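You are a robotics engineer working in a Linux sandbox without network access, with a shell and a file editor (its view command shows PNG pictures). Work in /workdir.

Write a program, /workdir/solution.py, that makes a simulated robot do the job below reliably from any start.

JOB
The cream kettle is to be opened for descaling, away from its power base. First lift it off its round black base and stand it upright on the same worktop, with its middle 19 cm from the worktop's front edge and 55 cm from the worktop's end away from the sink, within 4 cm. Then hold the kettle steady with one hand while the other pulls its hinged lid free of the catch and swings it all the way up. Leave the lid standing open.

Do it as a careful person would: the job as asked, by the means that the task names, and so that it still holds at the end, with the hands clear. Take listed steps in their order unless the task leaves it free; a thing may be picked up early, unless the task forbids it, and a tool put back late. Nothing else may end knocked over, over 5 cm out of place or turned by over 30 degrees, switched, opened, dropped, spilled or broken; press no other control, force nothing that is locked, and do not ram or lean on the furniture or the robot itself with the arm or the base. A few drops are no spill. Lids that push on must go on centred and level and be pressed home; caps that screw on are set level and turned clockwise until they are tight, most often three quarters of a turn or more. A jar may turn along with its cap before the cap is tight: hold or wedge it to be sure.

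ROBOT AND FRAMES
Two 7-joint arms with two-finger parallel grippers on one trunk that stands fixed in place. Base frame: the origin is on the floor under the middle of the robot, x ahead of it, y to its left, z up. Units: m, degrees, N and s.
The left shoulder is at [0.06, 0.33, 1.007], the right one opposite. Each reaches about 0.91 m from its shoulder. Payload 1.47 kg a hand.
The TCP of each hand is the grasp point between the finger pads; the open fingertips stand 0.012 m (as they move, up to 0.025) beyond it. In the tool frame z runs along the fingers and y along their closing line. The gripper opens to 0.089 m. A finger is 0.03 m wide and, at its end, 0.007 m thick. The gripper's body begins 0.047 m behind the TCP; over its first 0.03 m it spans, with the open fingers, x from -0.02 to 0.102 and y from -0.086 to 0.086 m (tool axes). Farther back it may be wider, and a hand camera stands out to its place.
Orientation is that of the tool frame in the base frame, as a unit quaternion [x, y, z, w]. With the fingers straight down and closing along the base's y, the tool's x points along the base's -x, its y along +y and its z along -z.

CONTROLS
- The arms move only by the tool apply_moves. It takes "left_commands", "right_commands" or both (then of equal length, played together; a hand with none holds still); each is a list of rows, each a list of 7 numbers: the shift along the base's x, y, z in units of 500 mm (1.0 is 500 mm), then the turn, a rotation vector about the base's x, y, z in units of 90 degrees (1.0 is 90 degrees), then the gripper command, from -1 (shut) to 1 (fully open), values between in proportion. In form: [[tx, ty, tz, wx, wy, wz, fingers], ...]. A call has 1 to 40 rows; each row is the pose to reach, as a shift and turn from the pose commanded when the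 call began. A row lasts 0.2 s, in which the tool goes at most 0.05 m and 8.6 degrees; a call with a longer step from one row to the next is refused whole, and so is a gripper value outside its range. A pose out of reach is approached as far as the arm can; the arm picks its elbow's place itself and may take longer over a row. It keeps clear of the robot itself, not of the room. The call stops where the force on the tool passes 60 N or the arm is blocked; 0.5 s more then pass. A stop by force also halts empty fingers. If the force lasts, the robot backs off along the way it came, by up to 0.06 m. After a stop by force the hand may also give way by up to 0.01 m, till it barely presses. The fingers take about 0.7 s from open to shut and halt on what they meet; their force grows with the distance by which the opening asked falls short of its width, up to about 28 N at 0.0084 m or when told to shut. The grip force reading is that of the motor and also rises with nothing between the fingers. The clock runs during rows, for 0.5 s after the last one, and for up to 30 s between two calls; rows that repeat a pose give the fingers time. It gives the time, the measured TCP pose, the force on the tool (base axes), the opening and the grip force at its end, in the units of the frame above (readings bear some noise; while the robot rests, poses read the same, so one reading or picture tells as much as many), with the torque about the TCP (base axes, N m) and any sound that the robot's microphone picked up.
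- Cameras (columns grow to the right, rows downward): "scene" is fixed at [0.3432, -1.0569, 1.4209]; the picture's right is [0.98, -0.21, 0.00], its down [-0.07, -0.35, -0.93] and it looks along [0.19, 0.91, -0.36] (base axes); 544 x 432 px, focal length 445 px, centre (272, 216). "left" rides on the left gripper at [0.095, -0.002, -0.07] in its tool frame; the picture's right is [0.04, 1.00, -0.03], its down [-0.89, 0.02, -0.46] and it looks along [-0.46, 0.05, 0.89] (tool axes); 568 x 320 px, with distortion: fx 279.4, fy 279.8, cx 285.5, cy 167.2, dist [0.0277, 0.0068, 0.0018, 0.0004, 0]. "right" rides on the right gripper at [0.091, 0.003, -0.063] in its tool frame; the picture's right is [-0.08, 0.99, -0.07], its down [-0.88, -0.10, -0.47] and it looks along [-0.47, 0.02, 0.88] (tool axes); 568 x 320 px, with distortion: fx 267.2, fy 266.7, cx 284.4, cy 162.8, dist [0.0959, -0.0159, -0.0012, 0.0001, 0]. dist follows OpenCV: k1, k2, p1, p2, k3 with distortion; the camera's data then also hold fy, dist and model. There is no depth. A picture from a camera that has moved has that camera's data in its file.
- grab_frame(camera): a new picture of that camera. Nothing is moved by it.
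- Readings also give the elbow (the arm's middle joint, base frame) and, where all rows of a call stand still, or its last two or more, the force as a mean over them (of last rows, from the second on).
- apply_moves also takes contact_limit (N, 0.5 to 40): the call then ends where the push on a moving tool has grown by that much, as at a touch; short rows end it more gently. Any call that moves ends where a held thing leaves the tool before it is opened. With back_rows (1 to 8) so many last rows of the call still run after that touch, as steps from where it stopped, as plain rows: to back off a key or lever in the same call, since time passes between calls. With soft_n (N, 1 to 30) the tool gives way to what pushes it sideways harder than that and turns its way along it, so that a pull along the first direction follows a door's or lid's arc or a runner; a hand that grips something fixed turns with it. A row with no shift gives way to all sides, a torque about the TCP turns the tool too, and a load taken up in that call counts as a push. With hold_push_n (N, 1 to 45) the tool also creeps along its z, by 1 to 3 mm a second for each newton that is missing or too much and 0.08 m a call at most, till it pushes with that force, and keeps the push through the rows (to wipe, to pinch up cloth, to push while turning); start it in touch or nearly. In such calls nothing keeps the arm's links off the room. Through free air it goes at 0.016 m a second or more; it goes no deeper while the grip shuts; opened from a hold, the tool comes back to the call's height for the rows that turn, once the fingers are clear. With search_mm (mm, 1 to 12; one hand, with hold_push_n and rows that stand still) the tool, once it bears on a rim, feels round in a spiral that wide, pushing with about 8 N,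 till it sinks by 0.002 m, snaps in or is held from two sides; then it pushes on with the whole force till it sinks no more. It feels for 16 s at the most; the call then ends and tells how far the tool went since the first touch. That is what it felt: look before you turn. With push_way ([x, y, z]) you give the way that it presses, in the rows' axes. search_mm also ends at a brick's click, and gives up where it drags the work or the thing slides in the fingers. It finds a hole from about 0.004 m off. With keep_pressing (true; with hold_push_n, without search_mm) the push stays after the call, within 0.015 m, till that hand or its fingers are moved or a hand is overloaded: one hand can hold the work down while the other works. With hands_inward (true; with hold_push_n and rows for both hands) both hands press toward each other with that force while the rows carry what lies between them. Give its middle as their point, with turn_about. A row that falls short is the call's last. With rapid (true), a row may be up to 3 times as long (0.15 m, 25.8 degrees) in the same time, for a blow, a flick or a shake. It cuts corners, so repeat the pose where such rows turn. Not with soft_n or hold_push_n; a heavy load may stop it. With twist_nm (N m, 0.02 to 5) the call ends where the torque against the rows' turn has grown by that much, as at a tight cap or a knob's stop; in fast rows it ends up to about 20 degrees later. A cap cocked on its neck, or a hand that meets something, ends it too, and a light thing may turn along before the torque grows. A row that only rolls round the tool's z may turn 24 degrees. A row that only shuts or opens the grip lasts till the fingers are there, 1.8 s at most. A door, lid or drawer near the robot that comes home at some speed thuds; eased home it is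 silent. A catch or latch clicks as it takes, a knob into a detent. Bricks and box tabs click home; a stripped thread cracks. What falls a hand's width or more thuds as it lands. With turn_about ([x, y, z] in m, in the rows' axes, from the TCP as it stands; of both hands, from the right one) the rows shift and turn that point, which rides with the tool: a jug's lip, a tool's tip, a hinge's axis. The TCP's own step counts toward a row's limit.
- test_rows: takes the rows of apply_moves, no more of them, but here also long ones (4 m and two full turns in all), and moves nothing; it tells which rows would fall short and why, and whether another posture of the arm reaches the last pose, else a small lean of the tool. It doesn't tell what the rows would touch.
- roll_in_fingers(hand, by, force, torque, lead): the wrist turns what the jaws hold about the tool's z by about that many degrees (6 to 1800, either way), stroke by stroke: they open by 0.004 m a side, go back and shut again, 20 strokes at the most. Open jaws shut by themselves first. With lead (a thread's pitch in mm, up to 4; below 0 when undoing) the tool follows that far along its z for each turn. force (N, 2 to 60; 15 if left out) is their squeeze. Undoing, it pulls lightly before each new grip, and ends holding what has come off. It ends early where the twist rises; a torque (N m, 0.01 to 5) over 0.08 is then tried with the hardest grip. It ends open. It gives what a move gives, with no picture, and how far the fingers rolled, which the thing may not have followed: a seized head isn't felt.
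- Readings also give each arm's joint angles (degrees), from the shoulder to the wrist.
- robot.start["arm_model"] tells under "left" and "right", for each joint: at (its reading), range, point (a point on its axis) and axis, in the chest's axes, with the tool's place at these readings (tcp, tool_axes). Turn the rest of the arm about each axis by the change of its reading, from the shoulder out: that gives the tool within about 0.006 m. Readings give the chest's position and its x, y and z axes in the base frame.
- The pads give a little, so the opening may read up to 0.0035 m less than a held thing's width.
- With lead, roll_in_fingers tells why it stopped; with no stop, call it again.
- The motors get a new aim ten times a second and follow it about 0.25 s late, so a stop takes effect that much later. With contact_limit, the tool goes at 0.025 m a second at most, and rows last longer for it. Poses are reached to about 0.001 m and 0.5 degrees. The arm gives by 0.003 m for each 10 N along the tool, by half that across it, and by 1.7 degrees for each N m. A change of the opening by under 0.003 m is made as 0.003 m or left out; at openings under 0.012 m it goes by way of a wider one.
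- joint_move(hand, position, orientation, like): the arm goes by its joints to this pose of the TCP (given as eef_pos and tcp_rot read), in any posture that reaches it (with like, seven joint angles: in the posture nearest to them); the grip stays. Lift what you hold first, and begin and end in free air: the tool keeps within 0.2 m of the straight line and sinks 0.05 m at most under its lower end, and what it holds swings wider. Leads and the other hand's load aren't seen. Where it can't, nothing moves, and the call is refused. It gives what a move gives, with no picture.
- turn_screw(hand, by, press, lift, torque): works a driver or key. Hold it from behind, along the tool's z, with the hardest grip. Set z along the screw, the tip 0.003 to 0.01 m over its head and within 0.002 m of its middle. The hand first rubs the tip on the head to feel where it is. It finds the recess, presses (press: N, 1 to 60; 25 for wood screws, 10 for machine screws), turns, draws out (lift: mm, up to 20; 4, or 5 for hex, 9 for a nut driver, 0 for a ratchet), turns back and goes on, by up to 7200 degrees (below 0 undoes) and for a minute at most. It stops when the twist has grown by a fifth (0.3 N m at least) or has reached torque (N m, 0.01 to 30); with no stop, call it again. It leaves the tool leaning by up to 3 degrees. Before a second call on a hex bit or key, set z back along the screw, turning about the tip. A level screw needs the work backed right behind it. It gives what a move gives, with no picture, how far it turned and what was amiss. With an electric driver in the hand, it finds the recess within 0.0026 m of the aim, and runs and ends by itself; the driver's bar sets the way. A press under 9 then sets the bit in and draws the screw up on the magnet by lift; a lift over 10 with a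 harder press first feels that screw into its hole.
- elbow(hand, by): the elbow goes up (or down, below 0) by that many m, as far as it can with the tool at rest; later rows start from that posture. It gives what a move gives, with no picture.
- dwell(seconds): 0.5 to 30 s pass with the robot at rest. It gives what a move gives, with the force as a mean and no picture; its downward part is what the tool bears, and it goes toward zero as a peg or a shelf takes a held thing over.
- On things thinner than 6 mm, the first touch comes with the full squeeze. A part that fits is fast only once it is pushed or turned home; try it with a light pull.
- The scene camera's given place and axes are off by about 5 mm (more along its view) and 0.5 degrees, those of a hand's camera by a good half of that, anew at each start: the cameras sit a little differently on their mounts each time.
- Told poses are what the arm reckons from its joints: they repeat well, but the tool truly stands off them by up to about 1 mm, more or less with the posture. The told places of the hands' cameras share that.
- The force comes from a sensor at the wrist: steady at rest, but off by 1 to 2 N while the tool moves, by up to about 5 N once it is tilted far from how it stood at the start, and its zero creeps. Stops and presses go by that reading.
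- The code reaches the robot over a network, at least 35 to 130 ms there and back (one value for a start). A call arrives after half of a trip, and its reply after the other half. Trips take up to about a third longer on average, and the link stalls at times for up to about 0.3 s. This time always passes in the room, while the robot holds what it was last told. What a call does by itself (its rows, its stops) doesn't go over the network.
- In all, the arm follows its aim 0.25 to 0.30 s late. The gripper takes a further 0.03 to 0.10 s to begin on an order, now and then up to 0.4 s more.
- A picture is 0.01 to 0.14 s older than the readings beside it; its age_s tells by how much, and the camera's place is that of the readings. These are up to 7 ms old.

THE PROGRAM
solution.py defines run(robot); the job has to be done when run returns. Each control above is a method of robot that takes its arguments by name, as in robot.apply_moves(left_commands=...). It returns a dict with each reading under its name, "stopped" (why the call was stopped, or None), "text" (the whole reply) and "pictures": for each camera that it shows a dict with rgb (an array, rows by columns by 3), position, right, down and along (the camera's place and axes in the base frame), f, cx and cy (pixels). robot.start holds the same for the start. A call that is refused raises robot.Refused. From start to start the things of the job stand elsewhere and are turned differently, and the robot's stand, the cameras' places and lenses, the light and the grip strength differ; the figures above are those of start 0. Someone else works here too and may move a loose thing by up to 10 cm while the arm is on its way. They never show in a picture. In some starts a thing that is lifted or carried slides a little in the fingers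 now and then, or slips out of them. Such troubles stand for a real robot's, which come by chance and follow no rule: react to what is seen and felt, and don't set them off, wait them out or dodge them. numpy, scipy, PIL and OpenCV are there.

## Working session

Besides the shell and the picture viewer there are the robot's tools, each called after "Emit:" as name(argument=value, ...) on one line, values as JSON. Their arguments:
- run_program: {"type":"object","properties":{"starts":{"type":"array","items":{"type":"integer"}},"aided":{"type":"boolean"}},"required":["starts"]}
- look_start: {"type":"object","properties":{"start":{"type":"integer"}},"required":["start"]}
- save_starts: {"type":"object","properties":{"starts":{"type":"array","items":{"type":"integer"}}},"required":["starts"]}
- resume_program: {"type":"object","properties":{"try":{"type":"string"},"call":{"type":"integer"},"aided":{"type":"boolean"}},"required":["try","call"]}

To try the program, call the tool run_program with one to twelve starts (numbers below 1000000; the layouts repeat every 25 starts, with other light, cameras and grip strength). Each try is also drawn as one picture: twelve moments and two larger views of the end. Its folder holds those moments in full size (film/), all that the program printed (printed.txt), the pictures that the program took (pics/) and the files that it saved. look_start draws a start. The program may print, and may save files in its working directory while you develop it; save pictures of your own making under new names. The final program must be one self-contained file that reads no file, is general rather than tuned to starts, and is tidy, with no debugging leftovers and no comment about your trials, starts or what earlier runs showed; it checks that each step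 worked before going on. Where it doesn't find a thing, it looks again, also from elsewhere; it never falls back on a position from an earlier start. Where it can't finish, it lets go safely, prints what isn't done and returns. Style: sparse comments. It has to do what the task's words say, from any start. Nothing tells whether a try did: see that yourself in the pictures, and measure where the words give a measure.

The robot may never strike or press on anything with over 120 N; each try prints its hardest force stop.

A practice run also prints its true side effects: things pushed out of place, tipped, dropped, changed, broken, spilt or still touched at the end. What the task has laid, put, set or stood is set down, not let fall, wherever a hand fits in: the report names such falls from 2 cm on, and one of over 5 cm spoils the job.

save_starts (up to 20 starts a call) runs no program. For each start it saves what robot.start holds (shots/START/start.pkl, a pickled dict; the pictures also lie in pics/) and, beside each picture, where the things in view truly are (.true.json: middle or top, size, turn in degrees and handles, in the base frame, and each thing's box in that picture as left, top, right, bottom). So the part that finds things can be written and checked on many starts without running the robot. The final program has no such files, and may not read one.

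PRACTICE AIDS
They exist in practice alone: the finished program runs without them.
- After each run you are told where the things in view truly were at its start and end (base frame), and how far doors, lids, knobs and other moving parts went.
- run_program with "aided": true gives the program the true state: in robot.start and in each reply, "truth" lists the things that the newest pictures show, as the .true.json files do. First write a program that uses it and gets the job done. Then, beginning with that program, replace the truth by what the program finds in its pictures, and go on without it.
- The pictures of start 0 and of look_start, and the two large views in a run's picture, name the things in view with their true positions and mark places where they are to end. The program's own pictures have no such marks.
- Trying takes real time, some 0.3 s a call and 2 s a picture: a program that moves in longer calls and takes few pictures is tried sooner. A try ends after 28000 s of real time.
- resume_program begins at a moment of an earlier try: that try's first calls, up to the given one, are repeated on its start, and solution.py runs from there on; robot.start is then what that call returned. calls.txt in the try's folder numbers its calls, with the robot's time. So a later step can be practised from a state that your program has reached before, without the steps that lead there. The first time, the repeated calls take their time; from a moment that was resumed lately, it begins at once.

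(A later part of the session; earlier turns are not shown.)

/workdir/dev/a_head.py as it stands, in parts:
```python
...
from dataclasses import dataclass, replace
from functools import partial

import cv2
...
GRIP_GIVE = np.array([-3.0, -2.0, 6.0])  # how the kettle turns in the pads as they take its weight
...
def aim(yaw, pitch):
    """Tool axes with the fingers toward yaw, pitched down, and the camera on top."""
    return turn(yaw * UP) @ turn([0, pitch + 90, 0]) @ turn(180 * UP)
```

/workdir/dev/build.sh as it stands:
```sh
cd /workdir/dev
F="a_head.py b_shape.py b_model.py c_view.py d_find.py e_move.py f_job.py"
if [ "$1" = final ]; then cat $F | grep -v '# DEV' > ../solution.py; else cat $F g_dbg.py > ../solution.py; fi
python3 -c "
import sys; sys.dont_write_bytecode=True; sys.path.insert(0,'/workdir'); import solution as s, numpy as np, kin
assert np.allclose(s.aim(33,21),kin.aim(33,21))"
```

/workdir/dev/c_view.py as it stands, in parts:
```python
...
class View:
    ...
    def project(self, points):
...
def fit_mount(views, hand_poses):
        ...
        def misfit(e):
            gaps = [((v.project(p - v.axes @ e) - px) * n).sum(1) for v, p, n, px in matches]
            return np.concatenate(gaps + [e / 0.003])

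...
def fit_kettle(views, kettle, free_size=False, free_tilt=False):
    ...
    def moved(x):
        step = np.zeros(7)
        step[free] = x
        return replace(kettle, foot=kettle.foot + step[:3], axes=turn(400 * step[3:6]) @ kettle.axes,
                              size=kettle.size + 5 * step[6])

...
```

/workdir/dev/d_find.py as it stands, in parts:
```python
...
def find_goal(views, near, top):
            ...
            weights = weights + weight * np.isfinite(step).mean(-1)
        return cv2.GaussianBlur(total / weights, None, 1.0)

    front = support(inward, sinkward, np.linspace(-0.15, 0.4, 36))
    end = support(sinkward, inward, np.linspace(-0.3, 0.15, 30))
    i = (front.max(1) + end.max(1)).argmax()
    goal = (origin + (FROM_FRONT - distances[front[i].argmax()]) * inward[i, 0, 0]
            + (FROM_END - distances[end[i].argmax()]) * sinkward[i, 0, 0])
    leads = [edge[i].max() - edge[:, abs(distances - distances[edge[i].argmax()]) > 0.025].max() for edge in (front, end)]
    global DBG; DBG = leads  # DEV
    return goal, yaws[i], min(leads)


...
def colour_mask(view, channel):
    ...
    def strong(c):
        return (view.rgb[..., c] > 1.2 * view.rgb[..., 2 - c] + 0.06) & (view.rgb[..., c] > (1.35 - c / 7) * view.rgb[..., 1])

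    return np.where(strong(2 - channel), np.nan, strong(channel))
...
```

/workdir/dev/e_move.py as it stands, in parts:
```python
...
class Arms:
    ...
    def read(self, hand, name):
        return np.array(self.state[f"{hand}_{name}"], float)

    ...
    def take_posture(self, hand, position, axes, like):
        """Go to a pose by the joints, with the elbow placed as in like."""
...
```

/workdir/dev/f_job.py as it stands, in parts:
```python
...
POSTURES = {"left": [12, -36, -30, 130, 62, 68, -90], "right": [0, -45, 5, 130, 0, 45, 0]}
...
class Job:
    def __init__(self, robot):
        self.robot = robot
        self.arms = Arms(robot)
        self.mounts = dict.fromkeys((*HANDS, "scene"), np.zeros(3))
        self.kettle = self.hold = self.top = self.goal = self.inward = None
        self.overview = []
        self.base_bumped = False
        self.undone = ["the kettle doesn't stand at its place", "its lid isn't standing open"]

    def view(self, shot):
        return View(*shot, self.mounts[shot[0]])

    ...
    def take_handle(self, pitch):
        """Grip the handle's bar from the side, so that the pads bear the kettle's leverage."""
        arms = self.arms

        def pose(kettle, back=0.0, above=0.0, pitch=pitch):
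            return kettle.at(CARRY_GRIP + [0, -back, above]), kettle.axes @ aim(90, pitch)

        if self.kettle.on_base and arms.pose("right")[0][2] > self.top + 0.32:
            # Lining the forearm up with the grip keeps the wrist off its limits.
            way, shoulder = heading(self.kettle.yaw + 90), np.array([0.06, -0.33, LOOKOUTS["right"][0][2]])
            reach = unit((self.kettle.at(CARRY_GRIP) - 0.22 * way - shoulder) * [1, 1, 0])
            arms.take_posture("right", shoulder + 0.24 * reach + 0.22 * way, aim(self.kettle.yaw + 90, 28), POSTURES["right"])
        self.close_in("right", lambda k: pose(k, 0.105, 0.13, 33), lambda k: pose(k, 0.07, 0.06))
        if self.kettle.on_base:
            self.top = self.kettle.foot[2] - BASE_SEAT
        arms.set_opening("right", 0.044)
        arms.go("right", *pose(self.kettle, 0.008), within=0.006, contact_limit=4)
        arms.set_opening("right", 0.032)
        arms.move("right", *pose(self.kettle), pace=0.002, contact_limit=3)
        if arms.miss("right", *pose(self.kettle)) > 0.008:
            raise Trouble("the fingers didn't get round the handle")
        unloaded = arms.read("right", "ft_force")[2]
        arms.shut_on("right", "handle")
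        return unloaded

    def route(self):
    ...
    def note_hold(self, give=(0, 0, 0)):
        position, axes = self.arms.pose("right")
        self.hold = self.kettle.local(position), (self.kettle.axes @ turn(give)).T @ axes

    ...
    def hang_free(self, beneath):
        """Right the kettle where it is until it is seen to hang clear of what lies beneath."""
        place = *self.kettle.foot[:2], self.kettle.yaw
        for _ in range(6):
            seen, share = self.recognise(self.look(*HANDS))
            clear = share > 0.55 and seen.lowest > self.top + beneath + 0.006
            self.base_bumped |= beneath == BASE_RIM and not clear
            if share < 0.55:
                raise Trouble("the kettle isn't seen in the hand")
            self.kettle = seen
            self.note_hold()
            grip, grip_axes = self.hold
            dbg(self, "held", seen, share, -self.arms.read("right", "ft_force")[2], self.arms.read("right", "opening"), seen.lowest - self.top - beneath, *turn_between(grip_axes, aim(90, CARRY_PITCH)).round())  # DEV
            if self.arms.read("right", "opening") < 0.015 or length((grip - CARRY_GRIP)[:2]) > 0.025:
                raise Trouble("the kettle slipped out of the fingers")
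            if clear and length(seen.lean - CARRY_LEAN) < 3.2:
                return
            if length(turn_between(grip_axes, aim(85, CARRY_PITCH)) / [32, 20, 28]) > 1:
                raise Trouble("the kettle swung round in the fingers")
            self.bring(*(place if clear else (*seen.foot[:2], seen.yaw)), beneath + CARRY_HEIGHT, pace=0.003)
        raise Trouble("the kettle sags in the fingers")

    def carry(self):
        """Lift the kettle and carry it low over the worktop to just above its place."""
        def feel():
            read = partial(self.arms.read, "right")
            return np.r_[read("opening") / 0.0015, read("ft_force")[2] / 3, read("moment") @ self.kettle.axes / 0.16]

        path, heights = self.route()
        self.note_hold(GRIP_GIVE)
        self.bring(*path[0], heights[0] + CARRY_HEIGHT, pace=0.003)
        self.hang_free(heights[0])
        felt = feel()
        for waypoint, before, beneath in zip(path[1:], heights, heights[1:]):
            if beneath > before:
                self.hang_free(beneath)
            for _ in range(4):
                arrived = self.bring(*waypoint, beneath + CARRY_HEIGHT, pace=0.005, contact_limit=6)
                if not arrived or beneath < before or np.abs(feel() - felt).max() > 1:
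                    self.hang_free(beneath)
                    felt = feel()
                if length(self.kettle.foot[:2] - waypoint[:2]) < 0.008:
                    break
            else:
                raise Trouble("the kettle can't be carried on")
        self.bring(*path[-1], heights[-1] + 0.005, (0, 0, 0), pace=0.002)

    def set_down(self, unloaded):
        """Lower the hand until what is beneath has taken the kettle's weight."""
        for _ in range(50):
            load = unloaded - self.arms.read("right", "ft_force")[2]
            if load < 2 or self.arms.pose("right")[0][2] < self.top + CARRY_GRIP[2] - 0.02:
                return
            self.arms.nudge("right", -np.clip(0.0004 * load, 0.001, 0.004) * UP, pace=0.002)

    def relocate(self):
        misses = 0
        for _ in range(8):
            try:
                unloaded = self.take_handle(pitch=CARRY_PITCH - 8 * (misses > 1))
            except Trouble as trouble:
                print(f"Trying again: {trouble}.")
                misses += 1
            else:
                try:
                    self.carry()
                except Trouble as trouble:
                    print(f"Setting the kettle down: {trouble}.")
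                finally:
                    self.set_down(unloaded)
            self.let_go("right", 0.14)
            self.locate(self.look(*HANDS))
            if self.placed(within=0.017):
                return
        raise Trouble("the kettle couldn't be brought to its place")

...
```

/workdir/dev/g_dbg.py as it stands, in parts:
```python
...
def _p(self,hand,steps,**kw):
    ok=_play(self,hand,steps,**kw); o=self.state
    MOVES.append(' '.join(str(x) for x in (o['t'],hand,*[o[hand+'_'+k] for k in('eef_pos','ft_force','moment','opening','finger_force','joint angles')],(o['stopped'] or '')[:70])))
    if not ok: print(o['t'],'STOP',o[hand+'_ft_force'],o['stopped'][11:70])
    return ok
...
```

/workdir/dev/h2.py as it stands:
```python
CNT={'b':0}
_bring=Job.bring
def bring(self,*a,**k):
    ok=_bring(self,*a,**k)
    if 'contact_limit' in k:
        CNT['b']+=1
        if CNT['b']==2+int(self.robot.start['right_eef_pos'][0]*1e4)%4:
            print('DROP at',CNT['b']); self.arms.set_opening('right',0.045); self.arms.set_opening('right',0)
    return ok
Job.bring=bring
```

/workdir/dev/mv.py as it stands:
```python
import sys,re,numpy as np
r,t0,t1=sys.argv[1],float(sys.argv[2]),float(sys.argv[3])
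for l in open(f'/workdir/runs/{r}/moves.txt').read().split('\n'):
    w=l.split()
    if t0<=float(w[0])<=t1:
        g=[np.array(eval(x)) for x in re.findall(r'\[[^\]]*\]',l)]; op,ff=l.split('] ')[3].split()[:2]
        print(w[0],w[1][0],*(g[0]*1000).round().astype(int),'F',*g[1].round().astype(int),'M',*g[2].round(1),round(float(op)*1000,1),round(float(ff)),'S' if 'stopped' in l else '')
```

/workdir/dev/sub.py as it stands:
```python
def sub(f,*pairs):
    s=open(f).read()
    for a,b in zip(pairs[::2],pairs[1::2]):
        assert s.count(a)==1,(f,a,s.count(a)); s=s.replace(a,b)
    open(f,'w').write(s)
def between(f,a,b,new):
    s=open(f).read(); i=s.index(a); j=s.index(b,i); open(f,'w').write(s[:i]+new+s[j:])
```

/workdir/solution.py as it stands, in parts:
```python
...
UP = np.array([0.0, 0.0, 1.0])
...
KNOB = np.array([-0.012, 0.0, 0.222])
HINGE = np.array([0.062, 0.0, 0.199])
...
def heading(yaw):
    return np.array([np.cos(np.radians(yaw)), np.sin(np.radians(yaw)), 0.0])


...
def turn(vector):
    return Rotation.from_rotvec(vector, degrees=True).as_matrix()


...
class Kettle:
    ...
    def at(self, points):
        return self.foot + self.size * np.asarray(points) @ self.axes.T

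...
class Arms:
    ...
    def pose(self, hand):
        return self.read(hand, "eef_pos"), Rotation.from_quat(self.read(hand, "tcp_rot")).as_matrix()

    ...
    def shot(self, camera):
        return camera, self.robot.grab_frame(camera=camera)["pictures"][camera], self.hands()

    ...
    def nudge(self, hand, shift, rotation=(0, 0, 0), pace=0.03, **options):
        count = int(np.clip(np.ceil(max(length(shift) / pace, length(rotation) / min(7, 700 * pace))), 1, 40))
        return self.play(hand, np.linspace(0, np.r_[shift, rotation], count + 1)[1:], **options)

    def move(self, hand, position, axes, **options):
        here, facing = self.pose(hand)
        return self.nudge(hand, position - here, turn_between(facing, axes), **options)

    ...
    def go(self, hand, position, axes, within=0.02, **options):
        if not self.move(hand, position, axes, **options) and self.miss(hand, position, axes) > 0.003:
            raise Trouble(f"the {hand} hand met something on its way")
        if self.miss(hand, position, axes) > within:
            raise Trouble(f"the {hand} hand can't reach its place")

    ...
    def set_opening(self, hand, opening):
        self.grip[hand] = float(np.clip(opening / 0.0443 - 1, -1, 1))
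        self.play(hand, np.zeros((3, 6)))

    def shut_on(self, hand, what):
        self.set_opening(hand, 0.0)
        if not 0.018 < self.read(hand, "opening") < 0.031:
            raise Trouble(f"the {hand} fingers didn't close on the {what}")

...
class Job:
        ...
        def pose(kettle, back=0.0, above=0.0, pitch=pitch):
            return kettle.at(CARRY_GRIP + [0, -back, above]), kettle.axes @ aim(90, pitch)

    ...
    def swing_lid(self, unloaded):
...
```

```bash
cd /workdir/dev && python3 - <<'E'
from sub import *
import glob
def anyf(a,b):
    f=[f for f in 'a_head.py b_shape.py b_model.py c_view.py d_find.py e_move.py f_job.py'.split() if a in open(f).read()]; assert len(f)==1,(a,f); sub(f[0],a,b)
anyf('''    leads = [edge[i].max() - edge[:, abs(distances - distances[edge[i].argmax()]) > 0.025].max() for edge in (front, end)]
''','''    leads = [edge[i].max() - edge[:, abs(distances - distances[edge[i].argmax()]) > 0.025].max()
             for edge in (front, end)]
''')
anyf('''        return (view.rgb[..., c] > 1.2 * view.rgb[..., 2 - c] + 0.06) & (view.rgb[..., c] > (1.35 - c / 7) * view.rgb[..., 1])
''','''        own, green, opposite = (view.rgb[..., i] for i in (c, 1, 2 - c))
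        return (own > 1.2 * opposite + 0.06) & (own > (1.35 - c / 7) * green)
''')
anyf('''            arms.take_posture("right", shoulder + 0.24 * reach + 0.22 * way, aim(self.kettle.yaw + 90, 28), POSTURES["right"])
''','''            ready = shoulder + 0.24 * reach + 0.22 * way
            arms.take_posture("right", ready, aim(self.kettle.yaw + 90, 28), POSTURES["right"])
''')
anyf('''                              size=kettle.size + 5 * step[6])''','''                       size=kettle.size + 5 * step[6])''')
anyf('''            gaps = [((v.project(p - v.axes @ e) - px) * n).sum(1) for v, p, n, px in matches]
            return np.concatenate(gaps + [e / 0.003])''','''            offsets = [((v.project(p - v.axes @ e) - px) * n).sum(1) for v, p, n, px in matches]
            return np.concatenate(offsets + [e / 0.003])''')
E
bash build.sh && cat h2.py >> ../solution.py && echo built
```

```text
built
```

Emit:
run_program(starts=[83,103], aided=true)

```text
start 83: the program ran to its end; ended at 171 s after 107 calls; force stops 0; side effects: none; picture: runs/034_start83/film.png
truly, at the start (base frame, m): kettle middle [0.709, -0.212, 1.03], turned -66.0 degrees; right worktop top [0.633, -0.066, 0.916], turned -91.0 degrees; kettle lid middle [0.698, -0.186, 1.13], turned to -0.0 degrees (shut 0.0, open 82.0); mug middle [0.436, -0.207, 0.963], turned 89.0 degrees
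truly, at the end (base frame, m): kettle middle [0.512, 0.098, 1.014], turned -110.0 degrees; right worktop top [0.633, -0.066, 0.916], turned -91.0 degrees; kettle lid middle [0.505, 0.077, 1.172], turned to 82.0 degrees (shut 0.0, open 82.0); kettle switch middle [0.413, 0.108, 0.938], turned to 0.0 degrees (shut 0.0, open 14.0); mug middle [0.436, -0.207, 0.963], turned 89.0 degrees
truly, parts that move: kettle lid turns from 0 (shut) to 82 (open) degrees: -0 at the start, -0 to 82 on the way, 82 at the end; kettle switch turns from 0 (shut) to 14 (open) degrees: 0 at the start, 0 to 0 on the way, 0 at the end
9s goal  0.513 0.109 0.186
DROP at 5
49s held lean 7,-8 0.951 0.2 0.034 -0.018 1 -9 12
52s held lean 3,-0 0.91 4.3 0.034 0.006 2 -9 12
55.6 STOP [-0.7, 0.7, -10.4] row 6 (right hand): the force on the tool changed by as muc
66s held lean 3,1 0.832 10 0.034 0.011 3 -9 9
96s off  3 -1 -109
99s base  0.997 2 -2
18 (1, 101, 5) (82, 26, 1) (83, 36, 2)
171s lid  82 82
Done: the kettle stands at its place with its lid open.

start 103: the program ran to its end; ended at 190 s after 127 calls; force stops 0; side effects: none; picture: runs/034_start103/film.png
truly, at the start (base frame, m): kettle middle [0.671, -0.197, 1.025], turned -85.0 degrees; right worktop top [0.625, -0.057, 0.911], turned -89.0 degrees; kettle lid middle [0.669, -0.169, 1.125], turned to -0.0 degrees (shut 0.0, open 82.0); mug middle [0.484, -0.144, 0.958], turned 84.0 degrees; mug middle [0.497, -0.296, 0.958], turned 62.0 degrees
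truly, at the end (base frame, m): kettle middle [0.5, 0.098, 1.009], turned -109.0 degrees; right worktop top [0.625, -0.057, 0.911], turned -89.0 degrees; kettle lid middle [0.494, 0.077, 1.167], turned to 81.9 degrees (shut 0.0, open 82.0); kettle switch middle [0.401, 0.106, 0.933], turned to 0.0 degrees (shut 0.0, open 14.0); mug middle [0.484, -0.144, 0.958], turned 84.0 degrees; mug middle [0.497, -0.296, 0.958], turned 62.0 degrees; kettle base middle [0.671, -0.162, 0.922], turned -83.0 degrees; top drawer middle [0.563, -0.114, 0.787], slid to 0.0 (shut 0.0, open 0.475)
truly, parts that move: kettle lid turns from 0 (shut) to 82 (open) degrees: -0 at the start, -0 to 82 on the way, 81.9 at the end; tap spout turns from 0 (shut) to 60 (open) degrees: 0 at the start, 0 to 0 on the way, 0 at the end; kettle switch turns from 0 (shut) to 14 (open) degrees: 0 at the start, 0 to 0 on the way, 0 at the end; top drawer slides from 0 (shut) to 475 (open) mm: 0 at the start, 0 to 0 on the way, 0 at the end
9s goal  0.499 0.111 0.315
DROP at 2
42s held lean 0,2 0.934 4.2 0.027 -0.001 -6 2 1
76s held lean 5,-3 0.989 10.6 0.025 0.001 -11 -2 17
78s held lean 4,-1 0.983 12.8 0.025 0.004 -10 -3 16
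99s off  1 -2 -109
103s base  1 2 6
23 (5, 250, 13) (79, 29, 2) (80, 47, 3)
190s lid  82 82
Done: the kettle stands at its place with its lid open.
```

```bash
cd /workdir/dev && python3 - <<'E'
from sub import *
sub('f_job.py',
'''        self.base_bumped = False
''','''        self.tare = self.weight = 0.0
        self.base_bumped = False
''',
'''        unloaded = arms.read("right", "ft_force")[2]
        arms.shut_on("right", "handle")
        return unloaded
''','''        self.tare = arms.read("right", "ft_force")[2]
        arms.shut_on("right", "handle")

    def load(self):
        return self.tare - self.arms.read("right", "ft_force")[2]
''',
'''        """Right the kettle where it is until it is seen to hang clear of what lies beneath."""''',
'''        """Right the kettle where it is until it is seen and felt to hang clear of what lies beneath."""''',
'''            clear = share > 0.55 and seen.lowest > self.top + beneath + 0.006
''','''            self.weight = max(self.weight, self.load())
            clear = share > 0.55 and seen.lowest > self.top + beneath + 0.006 and self.load() > 0.65 * self.weight
''',
'''        self.note_hold(GRIP_GIVE)
''','''        self.weight = 0.0
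        self.note_hold(GRIP_GIVE)
''',
'''            read = partial(self.arms.read, "right")
            return np.r_[read("opening") / 0.0015, read("ft_force")[2] / 3, read("moment") @ self.kettle.axes / 0.16]
''','''            opening, moment = self.arms.read("right", "opening"), self.arms.read("right", "moment")
            return np.r_[opening / 0.0015, self.load() / 3, moment @ self.kettle.axes / 0.16]
''',
'def set_down(self, unloaded):','def set_down(self):',
'''            load = unloaded - self.arms.read("right", "ft_force")[2]
            if load < 2 or''','''            if self.load() < 2 or''',
'np.clip(0.0004 * load,','np.clip(0.0004 * self.load(),',
'unloaded = self.take_handle(','self.take_handle(','self.set_down(unloaded)','self.set_down()')
sub('a_head.py','from functools import partial\n','')
E
bash build.sh && cat h2.py >> ../solution.py && echo built
```

```text
built
```

Emit:
run_program(starts=[75,83], aided=true)

```text
start 75: the program ran to its end; ended at 257 s after 145 calls; force stops 0; side effects: none; picture: runs/035_start75/film.png
truly, at the start (base frame, m): kettle middle [0.686, -0.264, 1.02], turned -73.0 degrees; right worktop top [0.644, -0.116, 0.906], turned -93.0 degrees; kettle lid middle [0.679, -0.237, 1.121], turned to -0.0 degrees (shut 0.0, open 82.0); mug middle [0.511, -0.197, 0.953], turned 134.0 degrees
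truly, at the end (base frame, m): kettle middle [0.526, 0.051, 1.004], turned -111.0 degrees; right worktop top [0.644, -0.116, 0.906], turned -93.0 degrees; kettle lid middle [0.519, 0.03, 1.162], turned to 82.0 degrees (shut 0.0, open 82.0); kettle switch middle [0.427, 0.063, 0.928], turned to 0.0 degrees (shut 0.0, open 14.0); mug middle [0.5, -0.2, 0.953], turned 131.0 degrees; mug middle [0.526, -0.324, 0.953], turned 20.0 degrees
truly, parts that move: kettle lid turns from 0 (shut) to 82 (open) degrees: -0 at the start, -0 to 82 on the way, 82 at the end; kettle switch turns from 0 (shut) to 14 (open) degrees: 0 at the start, 0 to 0 on the way, 0 at the end
10s goal  0.529 0.060 0.272
30s path  -0.001 0.075 4
34s held lean -1,-1 0.992 13.3 0.029 0.005 -6 -4 10
DROP at 5
54s held lean -7,-9 0.977 6.5 0.037 -0.025 -16 -13 -1
Setting the kettle down: the kettle swung round in the fingers.
105s path  0.004 0.085 4
160s off  1 2 -108
164s base  0.955 -10 -78
173.9 STOP [-0.2, 0.2, -0.2] row 5 (right hand): the force on the tool changed by as muc
184s base  0.993 -6 -2
18 (80, 48, 1) (79, 30, 2) (80, 48, 1)
256s lid  80 82
Done: the kettle stands at its place with its lid open.

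start 83: the program ran to its end; ended at 193 s after 111 calls; force stops 0; side effects: none; picture: runs/035_start83/film.png
truly, at the start (base frame, m): kettle middle [0.709, -0.212, 1.03], turned -66.0 degrees; right worktop top [0.633, -0.066, 0.916], turned -91.0 degrees; kettle lid middle [0.698, -0.186, 1.13], turned to -0.0 degrees (shut 0.0, open 82.0); mug middle [0.436, -0.207, 0.963], turned 89.0 degrees
truly, at the end (base frame, m): kettle middle [0.51, 0.097, 1.014], turned -109.0 degrees; right worktop top [0.633, -0.066, 0.916], turned -91.0 degrees; kettle lid middle [0.503, 0.076, 1.172], turned to 82.0 degrees (shut 0.0, open 82.0); kettle switch middle [0.41, 0.105, 0.938], turned to 0.0 degrees (shut 0.0, open 14.0); mug middle [0.436, -0.207, 0.963], turned 89.0 degrees
truly, parts that move: kettle lid turns from 0 (shut) to 82 (open) degrees: -0 at the start, -0 to 82 on the way, 82 at the end; kettle switch turns from 0 (shut) to 14 (open) degrees: 0 at the start, 0 to 0 on the way, 0 at the end
10s goal  0.513 0.109 0.181
DROP at 5
49s held lean 5,-10 0.906 -0 0.029 -0.024 1 -9 16
52s held lean 4,-1 0.993 6.4 0.029 0.003 3 -10 13
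94s off  0 -1 -107
98s base  0.997 30 -30
108.6 STOP [0.8, -0.1, 0.4] row 5 (right hand): the force on the tool changed by as muc
118s base  1 -2 -6
19 (0, 81, 4) (81, 18, 1) (82, 35, 1)
192s lid  82 82
Done: the kettle stands at its place with its lid open.
```

```bash
cd /workdir && bash dev/build.sh final && awk 'length>120' solution.py; grep -n "dbg\|DBG\|DEV\|open(\|pickle\|truth" solution.py; python3 - <<'E'
import ast,builtins
src=open('/workdir/solution.py').read(); t=ast.parse(src)
used={n.id for n in ast.walk(t) if isinstance(n,ast.Name) and isinstance(n.ctx,ast.Load)}|{n.attr for n in ast.walk(t) if isinstance(n,ast.Attribute)}
defs={n.id for n in ast.walk(t) if isinstance(n,ast.Name) and isinstance(n.ctx,ast.Store)}|{n.name for n in ast.walk(t) if isinstance(n,(ast.FunctionDef,ast.ClassDef))}|{n.arg for n in ast.walk(t) if isinstance(n,ast.arg)}|{a.asname or a.name for n in ast.walk(t) if isinstance(n,(ast.Import,ast.ImportFrom)) for a in n.names}
print('unused',defs-used); print('undefined',{n.id for n in ast.walk(t) if isinstance(n,ast.Name)}-defs-set(dir(builtins)))
E
md5sum solution.py
```

```text
unused {'_', '__init__', 'run'}
undefined {'trouble'}
e43fa8e18718821c7a0d155bb873c385  solution.py
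```

Emit:
run_program(starts=[15,16,17,18,19,20,21,22,23,24])

```text
start 15: the program ran to its end; ended at 145 s after 89 calls; force stops 0; side effects: none; picture: runs/036_start15/film.png
truly, at the start (base frame, m): kettle middle [0.746, -0.203, 1.033], turned -112.0 degrees; right worktop top [0.675, -0.071, 0.918], turned -89.0 degrees; kettle lid middle [0.757, -0.177, 1.133], turned to -0.0 degrees (shut 0.0, open 82.0); mug middle [0.45, -0.218, 0.966], turned 60.0 degrees
truly, at the end (base frame, m): kettle middle [0.544, 0.092, 1.016], turned -110.0 degrees; right worktop top [0.675, -0.071, 0.918], turned -89.0 degrees; kettle lid middle [0.537, 0.072, 1.175], turned to 82.0 degrees (shut 0.0, open 82.0); kettle switch middle [0.445, 0.102, 0.94], turned to 0.0 degrees (shut 0.0, open 14.0); mug middle [0.45, -0.218, 0.966], turned 60.0 degrees; mug middle [0.53, -0.343, 0.966], turned 47.0 degrees
truly, parts that move: kettle lid turns from 0 (shut) to 82 (open) degrees: -0 at the start, -0 to 82 on the way, 82 at the end; kettle switch turns from 0 (shut) to 14 (open) degrees: 0 at the start, 0 to 0 on the way, 0 at the end; top drawer slides from 0 (shut) to 475 (open) mm: 0 at the start, 0 to 0 on the way, 0 at the end; second drawer slides from 0 (shut) to 475 (open) mm: 0 at the start, 0 to 0 on the way, 0 at the end
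Done: the kettle stands at its place with its lid open.

start 16: the program ran to its end; ended at 164 s after 101 calls; force stops 0; side effects: none; picture: runs/036_start16/film.png
truly, at the start (base frame, m): kettle middle [0.664, -0.241, 1.033], turned -94.0 degrees; right worktop top [0.623, -0.097, 0.919], turned -94.0 degrees; kettle lid middle [0.667, -0.213, 1.134], turned to -0.0 degrees (shut 0.0, open 82.0); mug middle [0.407, -0.284, 0.967], turned 4.0 degrees; mug middle [0.428, -0.108, 0.967], turned 138.0 degrees
truly, at the end (base frame, m): kettle middle [0.516, 0.076, 1.017], turned -112.0 degrees; right worktop top [0.623, -0.097, 0.919], turned -94.0 degrees; kettle lid middle [0.508, 0.055, 1.176], turned to 82.0 degrees (shut 0.0, open 82.0); kettle switch middle [0.418, 0.09, 0.941], turned to 0.0 degrees (shut 0.0, open 14.0); mug middle [0.428, -0.108, 0.967], turned 138.0 degrees; mug middle [0.407, -0.284, 0.967], turned 4.0 degrees
truly, parts that move: kettle lid turns from 0 (shut) to 82 (open) degrees: -0 at the start, -0 to 82 on the way, 82 at the end; kettle switch turns from 0 (shut) to 14 (open) degrees: 0 at the start, 0 to 0 on the way, 0 at the end
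Done: the kettle stands at its place with its lid open.

start 17: the program ran to its end; ended at 430 s after 304 calls; force stops 0; side effects: none; picture: runs/036_start17/film.png
truly, at the start (base frame, m): kettle middle [0.695, -0.21, 1.026], turned -95.0 degrees; right worktop top [0.638, -0.068, 0.912], turned -94.0 degrees; kettle lid middle [0.698, -0.183, 1.127], turned to -0.0 degrees (shut 0.0, open 82.0); mug middle [0.461, -0.205, 0.96], turned 127.0 degrees
truly, at the end (base frame, m): kettle middle [0.527, 0.115, 1.01], turned -110.0 degrees; right worktop top [0.638, -0.068, 0.912], turned -94.0 degrees; kettle lid middle [0.521, 0.094, 1.169], turned to 82.0 degrees (shut 0.0, open 82.0); kettle switch middle [0.428, 0.124, 0.934], turned to 0.0 degrees (shut 0.0, open 14.0); mug middle [0.461, -0.205, 0.96], turned 127.0 degrees
truly, parts that move: kettle lid turns from 0 (shut) to 82 (open) degrees: -0 at the start, -0 to 82 on the way, 82 at the end; kettle switch turns from 0 (shut) to 14 (open) degrees: 0 at the start, 0 to 0 on the way, 0 at the end; top drawer slides from 0 (shut) to 475 (open) mm: 0 at the start, 0 to 0 on the way, 0 at the end; second drawer slides from 0 (shut) to 475 (open) mm: 0 at the start, 0 to 0 on the way, 0 at the end
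Trying again: the knob slipped out of the fingers.
Trying again: the knob slipped out of the fingers.
Trying again: the knob slipped out of the fingers.
Trying again: the knob slipped out of the fingers.
Done: the kettle stands at its place with its lid open.

start 18: the program ran to its end; ended at 139 s after 91 calls; force stops 0; side effects: none; picture: runs/036_start18/film.png
truly, at the start (base frame, m): kettle middle [0.754, -0.196, 1.024], turned -71.0 degrees; right worktop top [0.692, -0.054, 0.91], turned -85.0 degrees; kettle lid middle [0.746, -0.169, 1.125], turned to -0.0 degrees (shut 0.0, open 82.0); mug middle [0.472, -0.108, 0.958], turned 168.0 degrees
truly, at the end (base frame, m): kettle middle [0.558, 0.097, 1.008], turned -103.0 degrees; right worktop top [0.692, -0.054, 0.91], turned -85.0 degrees; kettle lid middle [0.554, 0.076, 1.166], turned to 82.0 degrees (shut 0.0, open 82.0); mug middle [0.472, -0.108, 0.958], turned 168.0 degrees; kettle switch middle [0.458, 0.095, 0.932], turned to 0.0 degrees (shut 0.0, open 14.0); mug middle [0.549, -0.222, 0.958], turned 18.0 degrees; kettle base middle [0.749, -0.163, 0.922], turned -69.0 degrees
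truly, parts that move: kettle lid turns from 0 (shut) to 82 (open) degrees: -0 at the start, -0 to 82 on the way, 82 at the end; kettle switch turns from 0 (shut) to 14 (open) degrees: 0 at the start, 0 to 0 on the way, 0 at the end
Done: the kettle stands at its place with its lid open.

start 19: the program ran to its end; ended at 260 s after 171 calls; force stops 0; side effects: none; picture: runs/036_start19/film.png
truly, at the start (base frame, m): kettle middle [0.681, -0.121, 1.016], turned -91.0 degrees; right worktop top [0.605, 0.009, 0.903], turned -86.0 degrees; kettle lid middle [0.682, -0.093, 1.117], turned to -0.0 degrees (shut 0.0, open 82.0); mug middle [0.437, -0.118, 0.95], turned 82.0 degrees
truly, at the end (base frame, m): kettle middle [0.467, 0.157, 1.0], turned -105.0 degrees; right worktop top [0.605, 0.009, 0.903], turned -86.0 degrees; kettle lid middle [0.462, 0.136, 1.159], turned to 82.0 degrees (shut 0.0, open 82.0); kettle switch middle [0.368, 0.159, 0.924], turned to 0.0 degrees (shut 0.0, open 14.0); mug middle [0.437, -0.118, 0.95], turned 82.0 degrees; mug middle [0.554, -0.251, 0.95], turned 17.0 degrees
truly, parts that move: kettle lid turns from 0 (shut) to 82 (open) degrees: -0 at the start, -0 to 82 on the way, 82 at the end; kettle switch turns from 0 (shut) to 14 (open) degrees: 0 at the start, 0 to 0 on the way, 0 at the end; top drawer slides from 0 (shut) to 475 (open) mm: 0 at the start, 0 to 0 on the way, 0 at the end; second drawer slides from 0 (shut) to 475 (open) mm: 0 at the start, 0 to 0 on the way, 0 at the end
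Setting the kettle down: the kettle swung round in the fingers.
Setting the kettle down: the kettle swung round in the fingers.
Done: the kettle stands at its place with its lid open.

start 20: the program ran to its end; ended at 169 s after 111 calls; force stops 0; side effects: none; picture: runs/036_start20/film.png
truly, at the start (base frame, m): kettle middle [0.699, -0.227, 1.016], turned -86.0 degrees; right worktop top [0.647, -0.074, 0.902], turned -94.0 degrees; kettle lid middle [0.697, -0.199, 1.116], turned to -0.0 degrees (shut 0.0, open 82.0); mug middle [0.479, -0.19, 0.949], turned 90.0 degrees
truly, at the end (base frame, m): kettle middle [0.538, 0.093, 1.0], turned -111.0 degrees; right worktop top [0.647, -0.074, 0.902], turned -94.0 degrees; kettle lid middle [0.531, 0.072, 1.158], turned to 82.0 degrees (shut 0.0, open 82.0); kettle switch middle [0.44, 0.105, 0.924], turned to 0.0 degrees (shut 0.0, open 14.0); mug middle [0.479, -0.19, 0.949], turned 90.0 degrees; mug middle [0.49, -0.343, 0.949], turned 89.0 degrees
truly, parts that move: kettle lid turns from 0 (shut) to 82 (open) degrees: -0 at the start, -0 to 82 on the way, 82 at the end; kettle switch turns from 0 (shut) to 14 (open) degrees: 0 at the start, 0 to 0 on the way, 0 at the end
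Done: the kettle stands at its place with its lid open.

start 21: the program ran to its end; ended at 152 s after 91 calls; force stops 0; side effects: none; picture: runs/036_start21/film.png
truly, at the start (base frame, m): kettle middle [0.674, -0.275, 1.025], turned -92.0 degrees; right worktop top [0.623, -0.121, 0.911], turned -94.0 degrees; kettle lid middle [0.675, -0.247, 1.126], turned to -0.0 degrees (shut 0.0, open 82.0); mug middle [0.385, -0.301, 0.959], turned 52.0 degrees; mug middle [0.49, -0.175, 0.959], turned 136.0 degrees
truly, at the end (base frame, m): kettle middle [0.509, 0.049, 1.009], turned -112.0 degrees; right worktop top [0.623, -0.121, 0.911], turned -94.0 degrees; kettle lid middle [0.502, 0.028, 1.167], turned to 82.0 degrees (shut 0.0, open 82.0); kettle switch middle [0.411, 0.063, 0.933], turned to 0.0 degrees (shut 0.0, open 14.0); mug middle [0.49, -0.175, 0.959], turned 136.0 degrees; mug middle [0.385, -0.301, 0.959], turned 52.0 degrees; top drawer middle [0.556, -0.173, 0.788], slid to 0.0 (shut 0.0, open 0.475)
truly, parts that move: kettle lid turns from 0 (shut) to 82 (open) degrees: -0 at the start, -0 to 82 on the way, 82 at the end; tap spout turns from 0 (shut) to 60 (open) degrees: 0 at the start, 0 to 0 on the way, 0 at the end; kettle switch turns from 0 (shut) to 14 (open) degrees: 0 at the start, 0 to 0 on the way, 0 at the end; top drawer slides from 0 (shut) to 475 (open) mm: 0 at the start, 0 to 0 on the way, 0 at the end; second drawer slides from 0 (shut) to 475 (open) mm: 0 at the start, 0 to 0 on the way, 0 at the end
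Done: the kettle stands at its place with its lid open.

start 22: the program ran to its end; ended at 157 s after 93 calls; force stops 0; side effects: none; picture: runs/036_start22/film.png
truly, at the start (base frame, m): kettle middle [0.694, -0.227, 1.03], turned -61.0 degrees; right worktop top [0.629, -0.074, 0.916], turned -94.0 degrees; kettle lid middle [0.681, -0.202, 1.13], turned to -0.0 degrees (shut 0.0, open 82.0); mug middle [0.41, -0.191, 0.963], turned 105.0 degrees; mug middle [0.398, -0.365, 0.963], turned -13.0 degrees
truly, at the end (base frame, m): kettle middle [0.517, 0.094, 1.014], turned -112.0 degrees; right worktop top [0.629, -0.074, 0.916], turned -94.0 degrees; kettle lid middle [0.509, 0.074, 1.172], turned to 82.0 degrees (shut 0.0, open 82.0); kettle switch middle [0.419, 0.109, 0.938], turned to 0.0 degrees (shut 0.0, open 14.0); mug middle [0.41, -0.191, 0.963], turned 105.0 degrees; mug middle [0.398, -0.365, 0.963], turned -13.0 degrees
truly, parts that move: kettle lid turns from 0 (shut) to 82 (open) degrees: -0 at the start, -0 to 82 on the way, 82 at the end; kettle switch turns from 0 (shut) to 14 (open) degrees: 0 at the start, 0 to 0 on the way, 0 at the end
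Done: the kettle stands at its place with its lid open.

start 23: the program ran to its end; ended at 165 s after 101 calls; force stops 0; side effects: none; picture: runs/036_start23/film.png
truly, at the start (base frame, m): kettle middle [0.699, -0.158, 1.034], turned -102.0 degrees; right worktop top [0.626, -0.027, 0.92], turned -85.0 degrees; kettle lid middle [0.705, -0.131, 1.135], turned to -0.0 degrees (shut 0.0, open 82.0); mug middle [0.484, -0.292, 0.967], turned 56.0 degrees; mug middle [0.537, -0.095, 0.967], turned 65.0 degrees
truly, at the end (base frame, m): kettle middle [0.495, 0.124, 1.018], turned -103.0 degrees; right worktop top [0.626, -0.027, 0.92], turned -85.0 degrees; kettle lid middle [0.491, 0.103, 1.176], turned to 82.0 degrees (shut 0.0, open 82.0); kettle switch middle [0.396, 0.122, 0.942], turned to 0.0 degrees (shut 0.0, open 14.0); mug middle [0.537, -0.095, 0.967], turned 65.0 degrees; mug middle [0.484, -0.292, 0.967], turned 56.0 degrees
truly, parts that move: kettle lid turns from 0 (shut) to 82 (open) degrees: -0 at the start, -0 to 82 on the way, 82 at the end; tap spout turns from 0 (shut) to 60 (open) degrees: 0 at the start, 0 to 0 on the way, 0 at the end; kettle switch turns from 0 (shut) to 14 (open) degrees: 0 at the start, 0 to 0 on the way, 0 at the end
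Done: the kettle stands at its place with its lid open.

start 24: the program ran to its end; ended at 148 s after 87 calls; force stops 0; side effects: none; picture: runs/036_start24/film.png
truly, at the start (base frame, m): kettle middle [0.695, -0.257, 1.023], turned -84.0 degrees; right worktop top [0.64, -0.119, 0.909], turned -93.0 degrees; kettle lid middle [0.692, -0.229, 1.123], turned to -0.0 degrees (shut 0.0, open 82.0)
truly, at the end (base frame, m): kettle middle [0.53, 0.055, 1.007], turned -112.0 degrees; right worktop top [0.64, -0.119, 0.909], turned -93.0 degrees; kettle lid middle [0.522, 0.034, 1.165], turned to 82.0 degrees (shut 0.0, open 82.0); kettle switch middle [0.432, 0.069, 0.931], turned to 0.0 degrees (shut 0.0, open 14.0); mug middle [0.369, -0.22, 0.956], turned 125.0 degrees; mug middle [0.43, -0.397, 0.956], turned 93.0 degrees
truly, parts that move: kettle lid turns from 0 (shut) to 82 (open) degrees: -0 at the start, -0 to 82 on the way, 82 at the end; tap spout turns from 0 (shut) to 60 (open) degrees: 0 at the start, 0 to 0 on the way, 0 at the end; kettle switch turns from 0 (shut) to 14 (open) degrees: 0 at the start, 0 to 0 on the way, 0 at the end
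Done: the kettle stands at its place with its lid open.
```

```bash
cd /workdir && cp solution.py dev/final_036.py && cat > dev/err.py <<'E'
import numpy as np
h=lambda a:np.array([np.cos(np.radians(a)),np.sin(np.radians(a))])
def err(rows):
    for s,kx,ky,ka,wx,wy,wa in rows:
        g=np.array([wx,wy])-0.118*h(wa+90)-0.174*h(wa); m=np.array([kx,ky])
        print(s,'%.0f/%.0f'%(1000*np.linalg.norm(m-g),1000*np.linalg.norm(m-0.0315*h(ka)-g)),end='; ')
E
python3 -B -c "
import sys; sys.path.insert(0,'dev'); from err import err
err([(15,.544,.092,-110,.675,-.071,-89),(16,.516,.076,-112,.623,-.097,-94),(17,.527,.115,-110,.638,-.068,-94),(18,.558,.097,-103,.692,-.054,-85),(19,.467,.157,-105,.605,.009,-86),(20,.538,.093,-111,.647,-.074,-94),(21,.509,.049,-112,.623,-.121,-94),(22,.517,.094,-112,.629,-.074,-94),(23,.495,.124,-103,.626,-.027,-85),(24,.53,.055,-112,.64,-.119,-93)])"
bash dev/build.sh; cat >> solution.py <<'E'
KNOB_GRIPS=KNOB_GRIPS[:2]
def dbg3(job,a,tq,s):
    DBG3.append((round(a),round(tq*100),round(s)))
    if a<15 and tq>1.2:
        T={t['name']:t for t in job.robot.grab_frame(camera='scene')['truth']}; A=job.arms; B=job.kettle.axes; p,R=A.pose('left'); K=T['kettle']
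        print(*DBG3[-1],'F',*(A.read('left','ft_force')@R).round().astype(int),f"o {A.read('left','opening')*1000:.1f}/{A.read('left','finger_force'):.0f} tilt",K['tilt'],'knob',*((T['kettle lid']['handles'][0]-p)@R*1000).round().astype(int))
E
```

```text
15 13/21; 16 9/23; 17 6/31; 18 12/20; 19 19/13; 20 15/17; 21 15/18; 22 15/16; 23 12/21; 24 6/26; 
```

Emit:
run_program(starts=[17], aided=true)

```text
start 17: the program ran to its end; ended at 212 s after 167 calls; force stops 0; side effects: none; picture: runs/037_start17/film.png
truly, at the start (base frame, m): kettle middle [0.695, -0.21, 1.026], turned -95.0 degrees; right worktop top [0.638, -0.068, 0.912], turned -94.0 degrees; kettle lid middle [0.698, -0.183, 1.127], turned to -0.0 degrees (shut 0.0, open 82.0); mug middle [0.461, -0.205, 0.96], turned 127.0 degrees
truly, at the end (base frame, m): kettle middle [0.526, 0.115, 1.01], turned -113.0 degrees; right worktop top [0.638, -0.068, 0.912], turned -94.0 degrees; kettle lid middle [0.537, 0.14, 1.111], turned to -0.0 degrees (shut 0.0, open 82.0); kettle switch middle [0.427, 0.131, 0.934], turned to 0.0 degrees (shut 0.0, open 14.0); mug middle [0.461, -0.205, 0.96], turned 127.0 degrees
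truly, parts that move: kettle lid turns from 0 (shut) to 82 (open) degrees: -0 at the start, -0 to 0.2 on the way, -0 at the end; kettle switch turns from 0 (shut) to 14 (open) degrees: 0 at the start, 0 to 0 on the way, 0 at the end; top drawer slides from 0 (shut) to 475 (open) mm: 0 at the start, 0 to 0 on the way, 0 at the end; second drawer slides from 0 (shut) to 475 (open) mm: 0 at the start, 0 to 0 on the way, 0 at the end
9s goal  0.529 0.114 0.224
78s off  2 4 -110
1 152 5 F -17 1 4 o 23.8/28 tilt 0 knob -8 -1 12
2 163 7 F -19 1 5 o 23.8/28 tilt 1 knob -9 0 11
2 173 9 F -20 1 6 o 23.8/28 tilt 1 knob -9 0 12
3 176 10 F -21 2 7 o 23.8/28 tilt 1 knob -9 0 11
4 184 12 F -22 2 9 o 23.8/28 tilt 2 knob -9 0 12
4 195 13 F -23 2 9 o 23.8/28 tilt 2 knob -9 0 12
5 203 14 F -25 2 9 o 23.8/28 tilt 2 knob -9 0 11
6 207 15 F -25 2 10 o 23.8/28 tilt 3 knob -9 -1 12
7 216 17 F -27 2 11 o 23.8/28 tilt 3 knob -9 0 12
8 225 17 F -28 2 11 o 23.8/28 tilt 3 knob -12 0 12
124.4 STOP [-0.9, -1.0, 0.2] row 2 (left hand): the held thing left the tool; the comman
Trying again: the knob slipped out of the fingers.
13 (8, 225, 17) (7, 216, 17) (8, 225, 17)
144s lid  0 0
0 130 6 F -14 1 5 o 23.8/28 tilt 0 knob -9 0 12
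2 163 8 F -18 1 5 o 23.8/28 tilt 1 knob -9 -1 12
3 165 9 F -19 1 6 o 23.8/28 tilt 1 knob -9 0 12
4 173 11 F -20 1 7 o 23.8/28 tilt 2 knob -9 0 12
5 181 12 F -21 1 8 o 23.8/28 tilt 2 knob -9 0 11
5 190 14 F -23 1 10 o 23.8/28 tilt 2 knob -9 0 12
6 200 15 F -24 1 10 o 23.8/27 tilt 3 knob -9 -1 12
7 204 17 F -25 1 11 o 23.8/28 tilt 3 knob -10 0 12
7 214 18 F -27 1 12 o 23.8/28 tilt 3 knob -10 0 12
8 221 19 F -28 0 12 o 23.8/28 tilt 4 knob -10 0 12
9 226 19 F -28 1 12 o 23.8/28 tilt 4 knob -13 0 12
191.9 STOP [-0.4, -1.2, 0.1] row 1 (left hand): the held thing left the tool; the comman
Trying again: the knob slipped out of the fingers.
14 (9, 226, 19) (8, 221, 19) (9, 226, 19)
212s lid  0 0
Not done: its lid isn't standing open (the lid wouldn't stay open).
```

```bash
cd /workdir && python3 dev/mv.py 037_start17 86 95; awk '$2>86 && $2<95' runs/037_start17/calls.txt; cat > dev/h3.py <<'E'
def truth(job):
    return {t['name']:t for t in job.robot.grab_frame(camera='scene')['truth']}
def true_k(job):
    T=truth(job); a=T['kettle lid']['axis']; B=turn((T['kettle']['yaw']+2*(np.degrees(np.arctan2(a[1],a[0]))-90))/3*UP)
    job.kettle=Kettle(T['kettle lid']['pivot']-B@HINGE,B,on_base=False,lid=T['kettle lid']['now'],seat=np.array([2,0,0.])); job.top=job.kettle.foot[2]
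def rep(job,tag):
    T=truth(job); A=job.arms; p,R=A.pose('left')
    print(tag,'F',*(A.read('left','ft_force')@job.kettle.axes).round().astype(int),f"o {A.read('left','opening')*1000:.1f}/{A.read('left','finger_force'):.0f} tilt",T['kettle']['tilt'],'lid',T['kettle lid']['now'],'knob',*((T['kettle lid']['handles'][0]-p)@R*1000).round().astype(int))
def dbg3(job,a,tq,s):
    DBG3.append(0)
    if len(DBG3)%2: rep(job,f'{a:.0f} {tq:.2f}')
def run(robot):
    job=Job(robot); A=job.arms; A.grip['right']=-1.0; true_k(job); k=job.kettle
    Q=k.axes@aim(YAW,PITCH)@turn(ROLL*UP); down=Q[:,1]*-np.sign(Q[2,1]); o=0.022
    tip=k.at(KNOB+[-0.007,0,-0.0075]); tcp=tip-down*o/2-0.025*Q[:,2]; e=k.axes@heading(YAW)
    A.go('left',tcp-0.06*e+0.08*UP,k.axes@aim(YAW+12,24)); A.go('left',tcp-0.03*e+0.04*UP,Q); A.set_opening('left',o); print(A.read('left','joint angles'))
    A.move('left',tcp-0.012*e-0.006*UP,Q,contact_limit=2,pace=0.002); rep(job,'down'); print((A.pose('left')[0]-tcp)@k.axes*1000)
    A.nudge('left',0.0015*UP); A.nudge('left',0.02*e,contact_limit=3,pace=0.001); rep(job,'in'); print((A.pose('left')[0]-tcp)@k.axes*1000)
    A.shot('left'); un=A.read('left','ft_force')*0
    A.set_opening('left',0); rep(job,'shut'); A.shot('left')
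    _r=A.read
    A.read=lambda h,n:_r(h,n)+(0.008 if (h,n)==('left','opening') else 0)
    try: job.swing_lid(un)
    except Trouble as t: print(t)
    print(A.read('left','joint angles'))
YAW,PITCH,ROLL=10,27,-90
E
bash dev/build.sh && cat dev/h3.py >> solution.py; grep ' left ' runs/037_start17/moves.txt | sed -n 7p | sed -E 's/^([0-9.]+).*(\[[^]]*\]) .*/\1 \2/'
```

```text
87.7 r 485 25 1018 F 2 -1 2 M 0.1 0.3 0.1 49.0 0 
89.3 r 485 24 1018 F 2 -1 2 M 0.6 -0.2 -0.2 22.7 27 
90.1 r 485 24 1018 F 2 -3 6 M 0.8 0.7 0.3 22.7 28 
91.5 l 511 262 1199 F 0 -1 0 M 0.1 0.2 0.1 88.9 0 
92.9 l 540 216 1173 F -1 -1 0 M 0.1 0.2 0.1 88.9 0 
94.7 l 540 215 1173 F 0 -1 0 M 0.1 0.2 0.1 49.0 0 
53 87.7 s apply_moves
54 89.3 s apply_moves
55 90.1 s apply_moves
56 91.5 s apply_moves
57 91.5 s grab_frame
58 92.9 s apply_moves
59 92.9 s grab_frame
60 94.7 s apply_moves
99.4 [16.0, 13.4, -28.5, 99.5, 76.7, 106.2, -116.3]
```

```bash
cd /workdir && sed -i 's/^YAW,PITCH,ROLL=.*/YAW,PITCH,ROLL=10,27,90/' dev/h3.py && bash dev/build.sh && cat dev/h3.py >> solution.py && echo ok
```

```text
ok
```

Emit:
resume_program(try="037_start17", call=56, aided=true)

```text
start 17: the program ran to its end; ended at 123 s after 27 calls; force stops 0; side effects: kettle is still touched; picture: runs/038_start17/film.png
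truly, at the start (base frame, m): kettle middle [0.695, -0.21, 1.026], turned -95.0 degrees; right worktop top [0.638, -0.068, 0.912], turned -94.0 degrees; kettle lid middle [0.698, -0.183, 1.127], turned to -0.0 degrees (shut 0.0, open 82.0); mug middle [0.461, -0.205, 0.96], turned 127.0 degrees
truly, at the end (base frame, m): kettle middle [0.526, 0.111, 1.01], turned -113.0 degrees; kettle lid middle [0.538, 0.136, 1.111], turned to -0.0 degrees (shut 0.0, open 82.0); kettle switch middle [0.428, 0.127, 0.934], turned to 0.0 degrees (shut 0.0, open 14.0); mug middle [0.461, -0.205, 0.96], turned 127.0 degrees; top drawer middle [0.57, -0.119, 0.789], slid to 0.0 (shut 0.0, open 0.475); kettle base middle [0.701, -0.183, 0.924], turned -104.0 degrees; mug middle [0.501, -0.366, 0.96], turned -7.0 degrees; sponge middle [0.883, 0.146, 0.929]; second drawer middle [0.57, -0.119, 0.644], slid to 0.0 (shut 0.0, open 0.475)
truly, parts that move: kettle lid turns from 0 (shut) to 82 (open) degrees: -0 at the start, -0 to 0.1 on the way, -0 at the end; kettle switch turns from 0 (shut) to 14 (open) degrees: 0 at the start, 0 to 0 on the way, 0 at the end; top drawer slides from 0 (shut) to 475 (open) mm: 0 at the start, 0 to 0 on the way, 0 at the end; second drawer slides from 0 (shut) to 475 (open) mm: 0 at the start, 0 to 0 on the way, 0 at the end
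[ -62.1   56.    97.3   81.1    4.6   85.8 -165.7]
105.8 STOP [-0.7, -1.0, 0.5] row 25 (left hand): the force on the tool changed by as muc
down F 1 0 0 o 22.0/0 tilt 0 lid -0.0 knob 1 -9 35
[-11.7  -2.4  -4.7]
109.0 STOP [-0.4, -0.1, 0.8] row 9 (left hand): the force on the tool changed by as much
in F 0 0 1 o 21.6/0 tilt 0 lid -0.0 knob 2 -4 30
[-5.  -0.8 -2.8]
shut F 1 0 3 o 9.4/28 tilt 0 lid -0.0 knob 2 -4 30
0 -0.36 F 1 0 3 o 17.4/28 tilt 0 lid -0.0 knob 2 -4 30
0 0.86 F 1 -1 -9 o 17.4/28 tilt 0 lid 0.1 knob 2 -4 30
0 1.76 F 0 -1 -17 o 17.4/28 tilt 0 lid 0.1 knob 2 -3 30
121.5 STOP [-1.0, -0.8, 0.3] row 2 (left hand): the held thing left the tool; the comman
the knob slipped out of the fingers
[ -62.8   61.6  100.7   89.1   -1.3   79.3 -163.1]
```

```bash
cd /workdir && python3 - <<'E'
import cv2,glob,numpy as np
fs=sorted(glob.glob('runs/038_start17/pics/*left.png'))[-2:]
ims=[cv2.resize((255*(cv2.imread(f)[170:320,190:380]/255.)**0.55).astype(np.uint8),None,fx=2,fy=2,interpolation=cv2.INTER_CUBIC) for f in fs]
cv2.imwrite('dev/a.png',np.hstack(ims))
E
```

```text
(no output)
```

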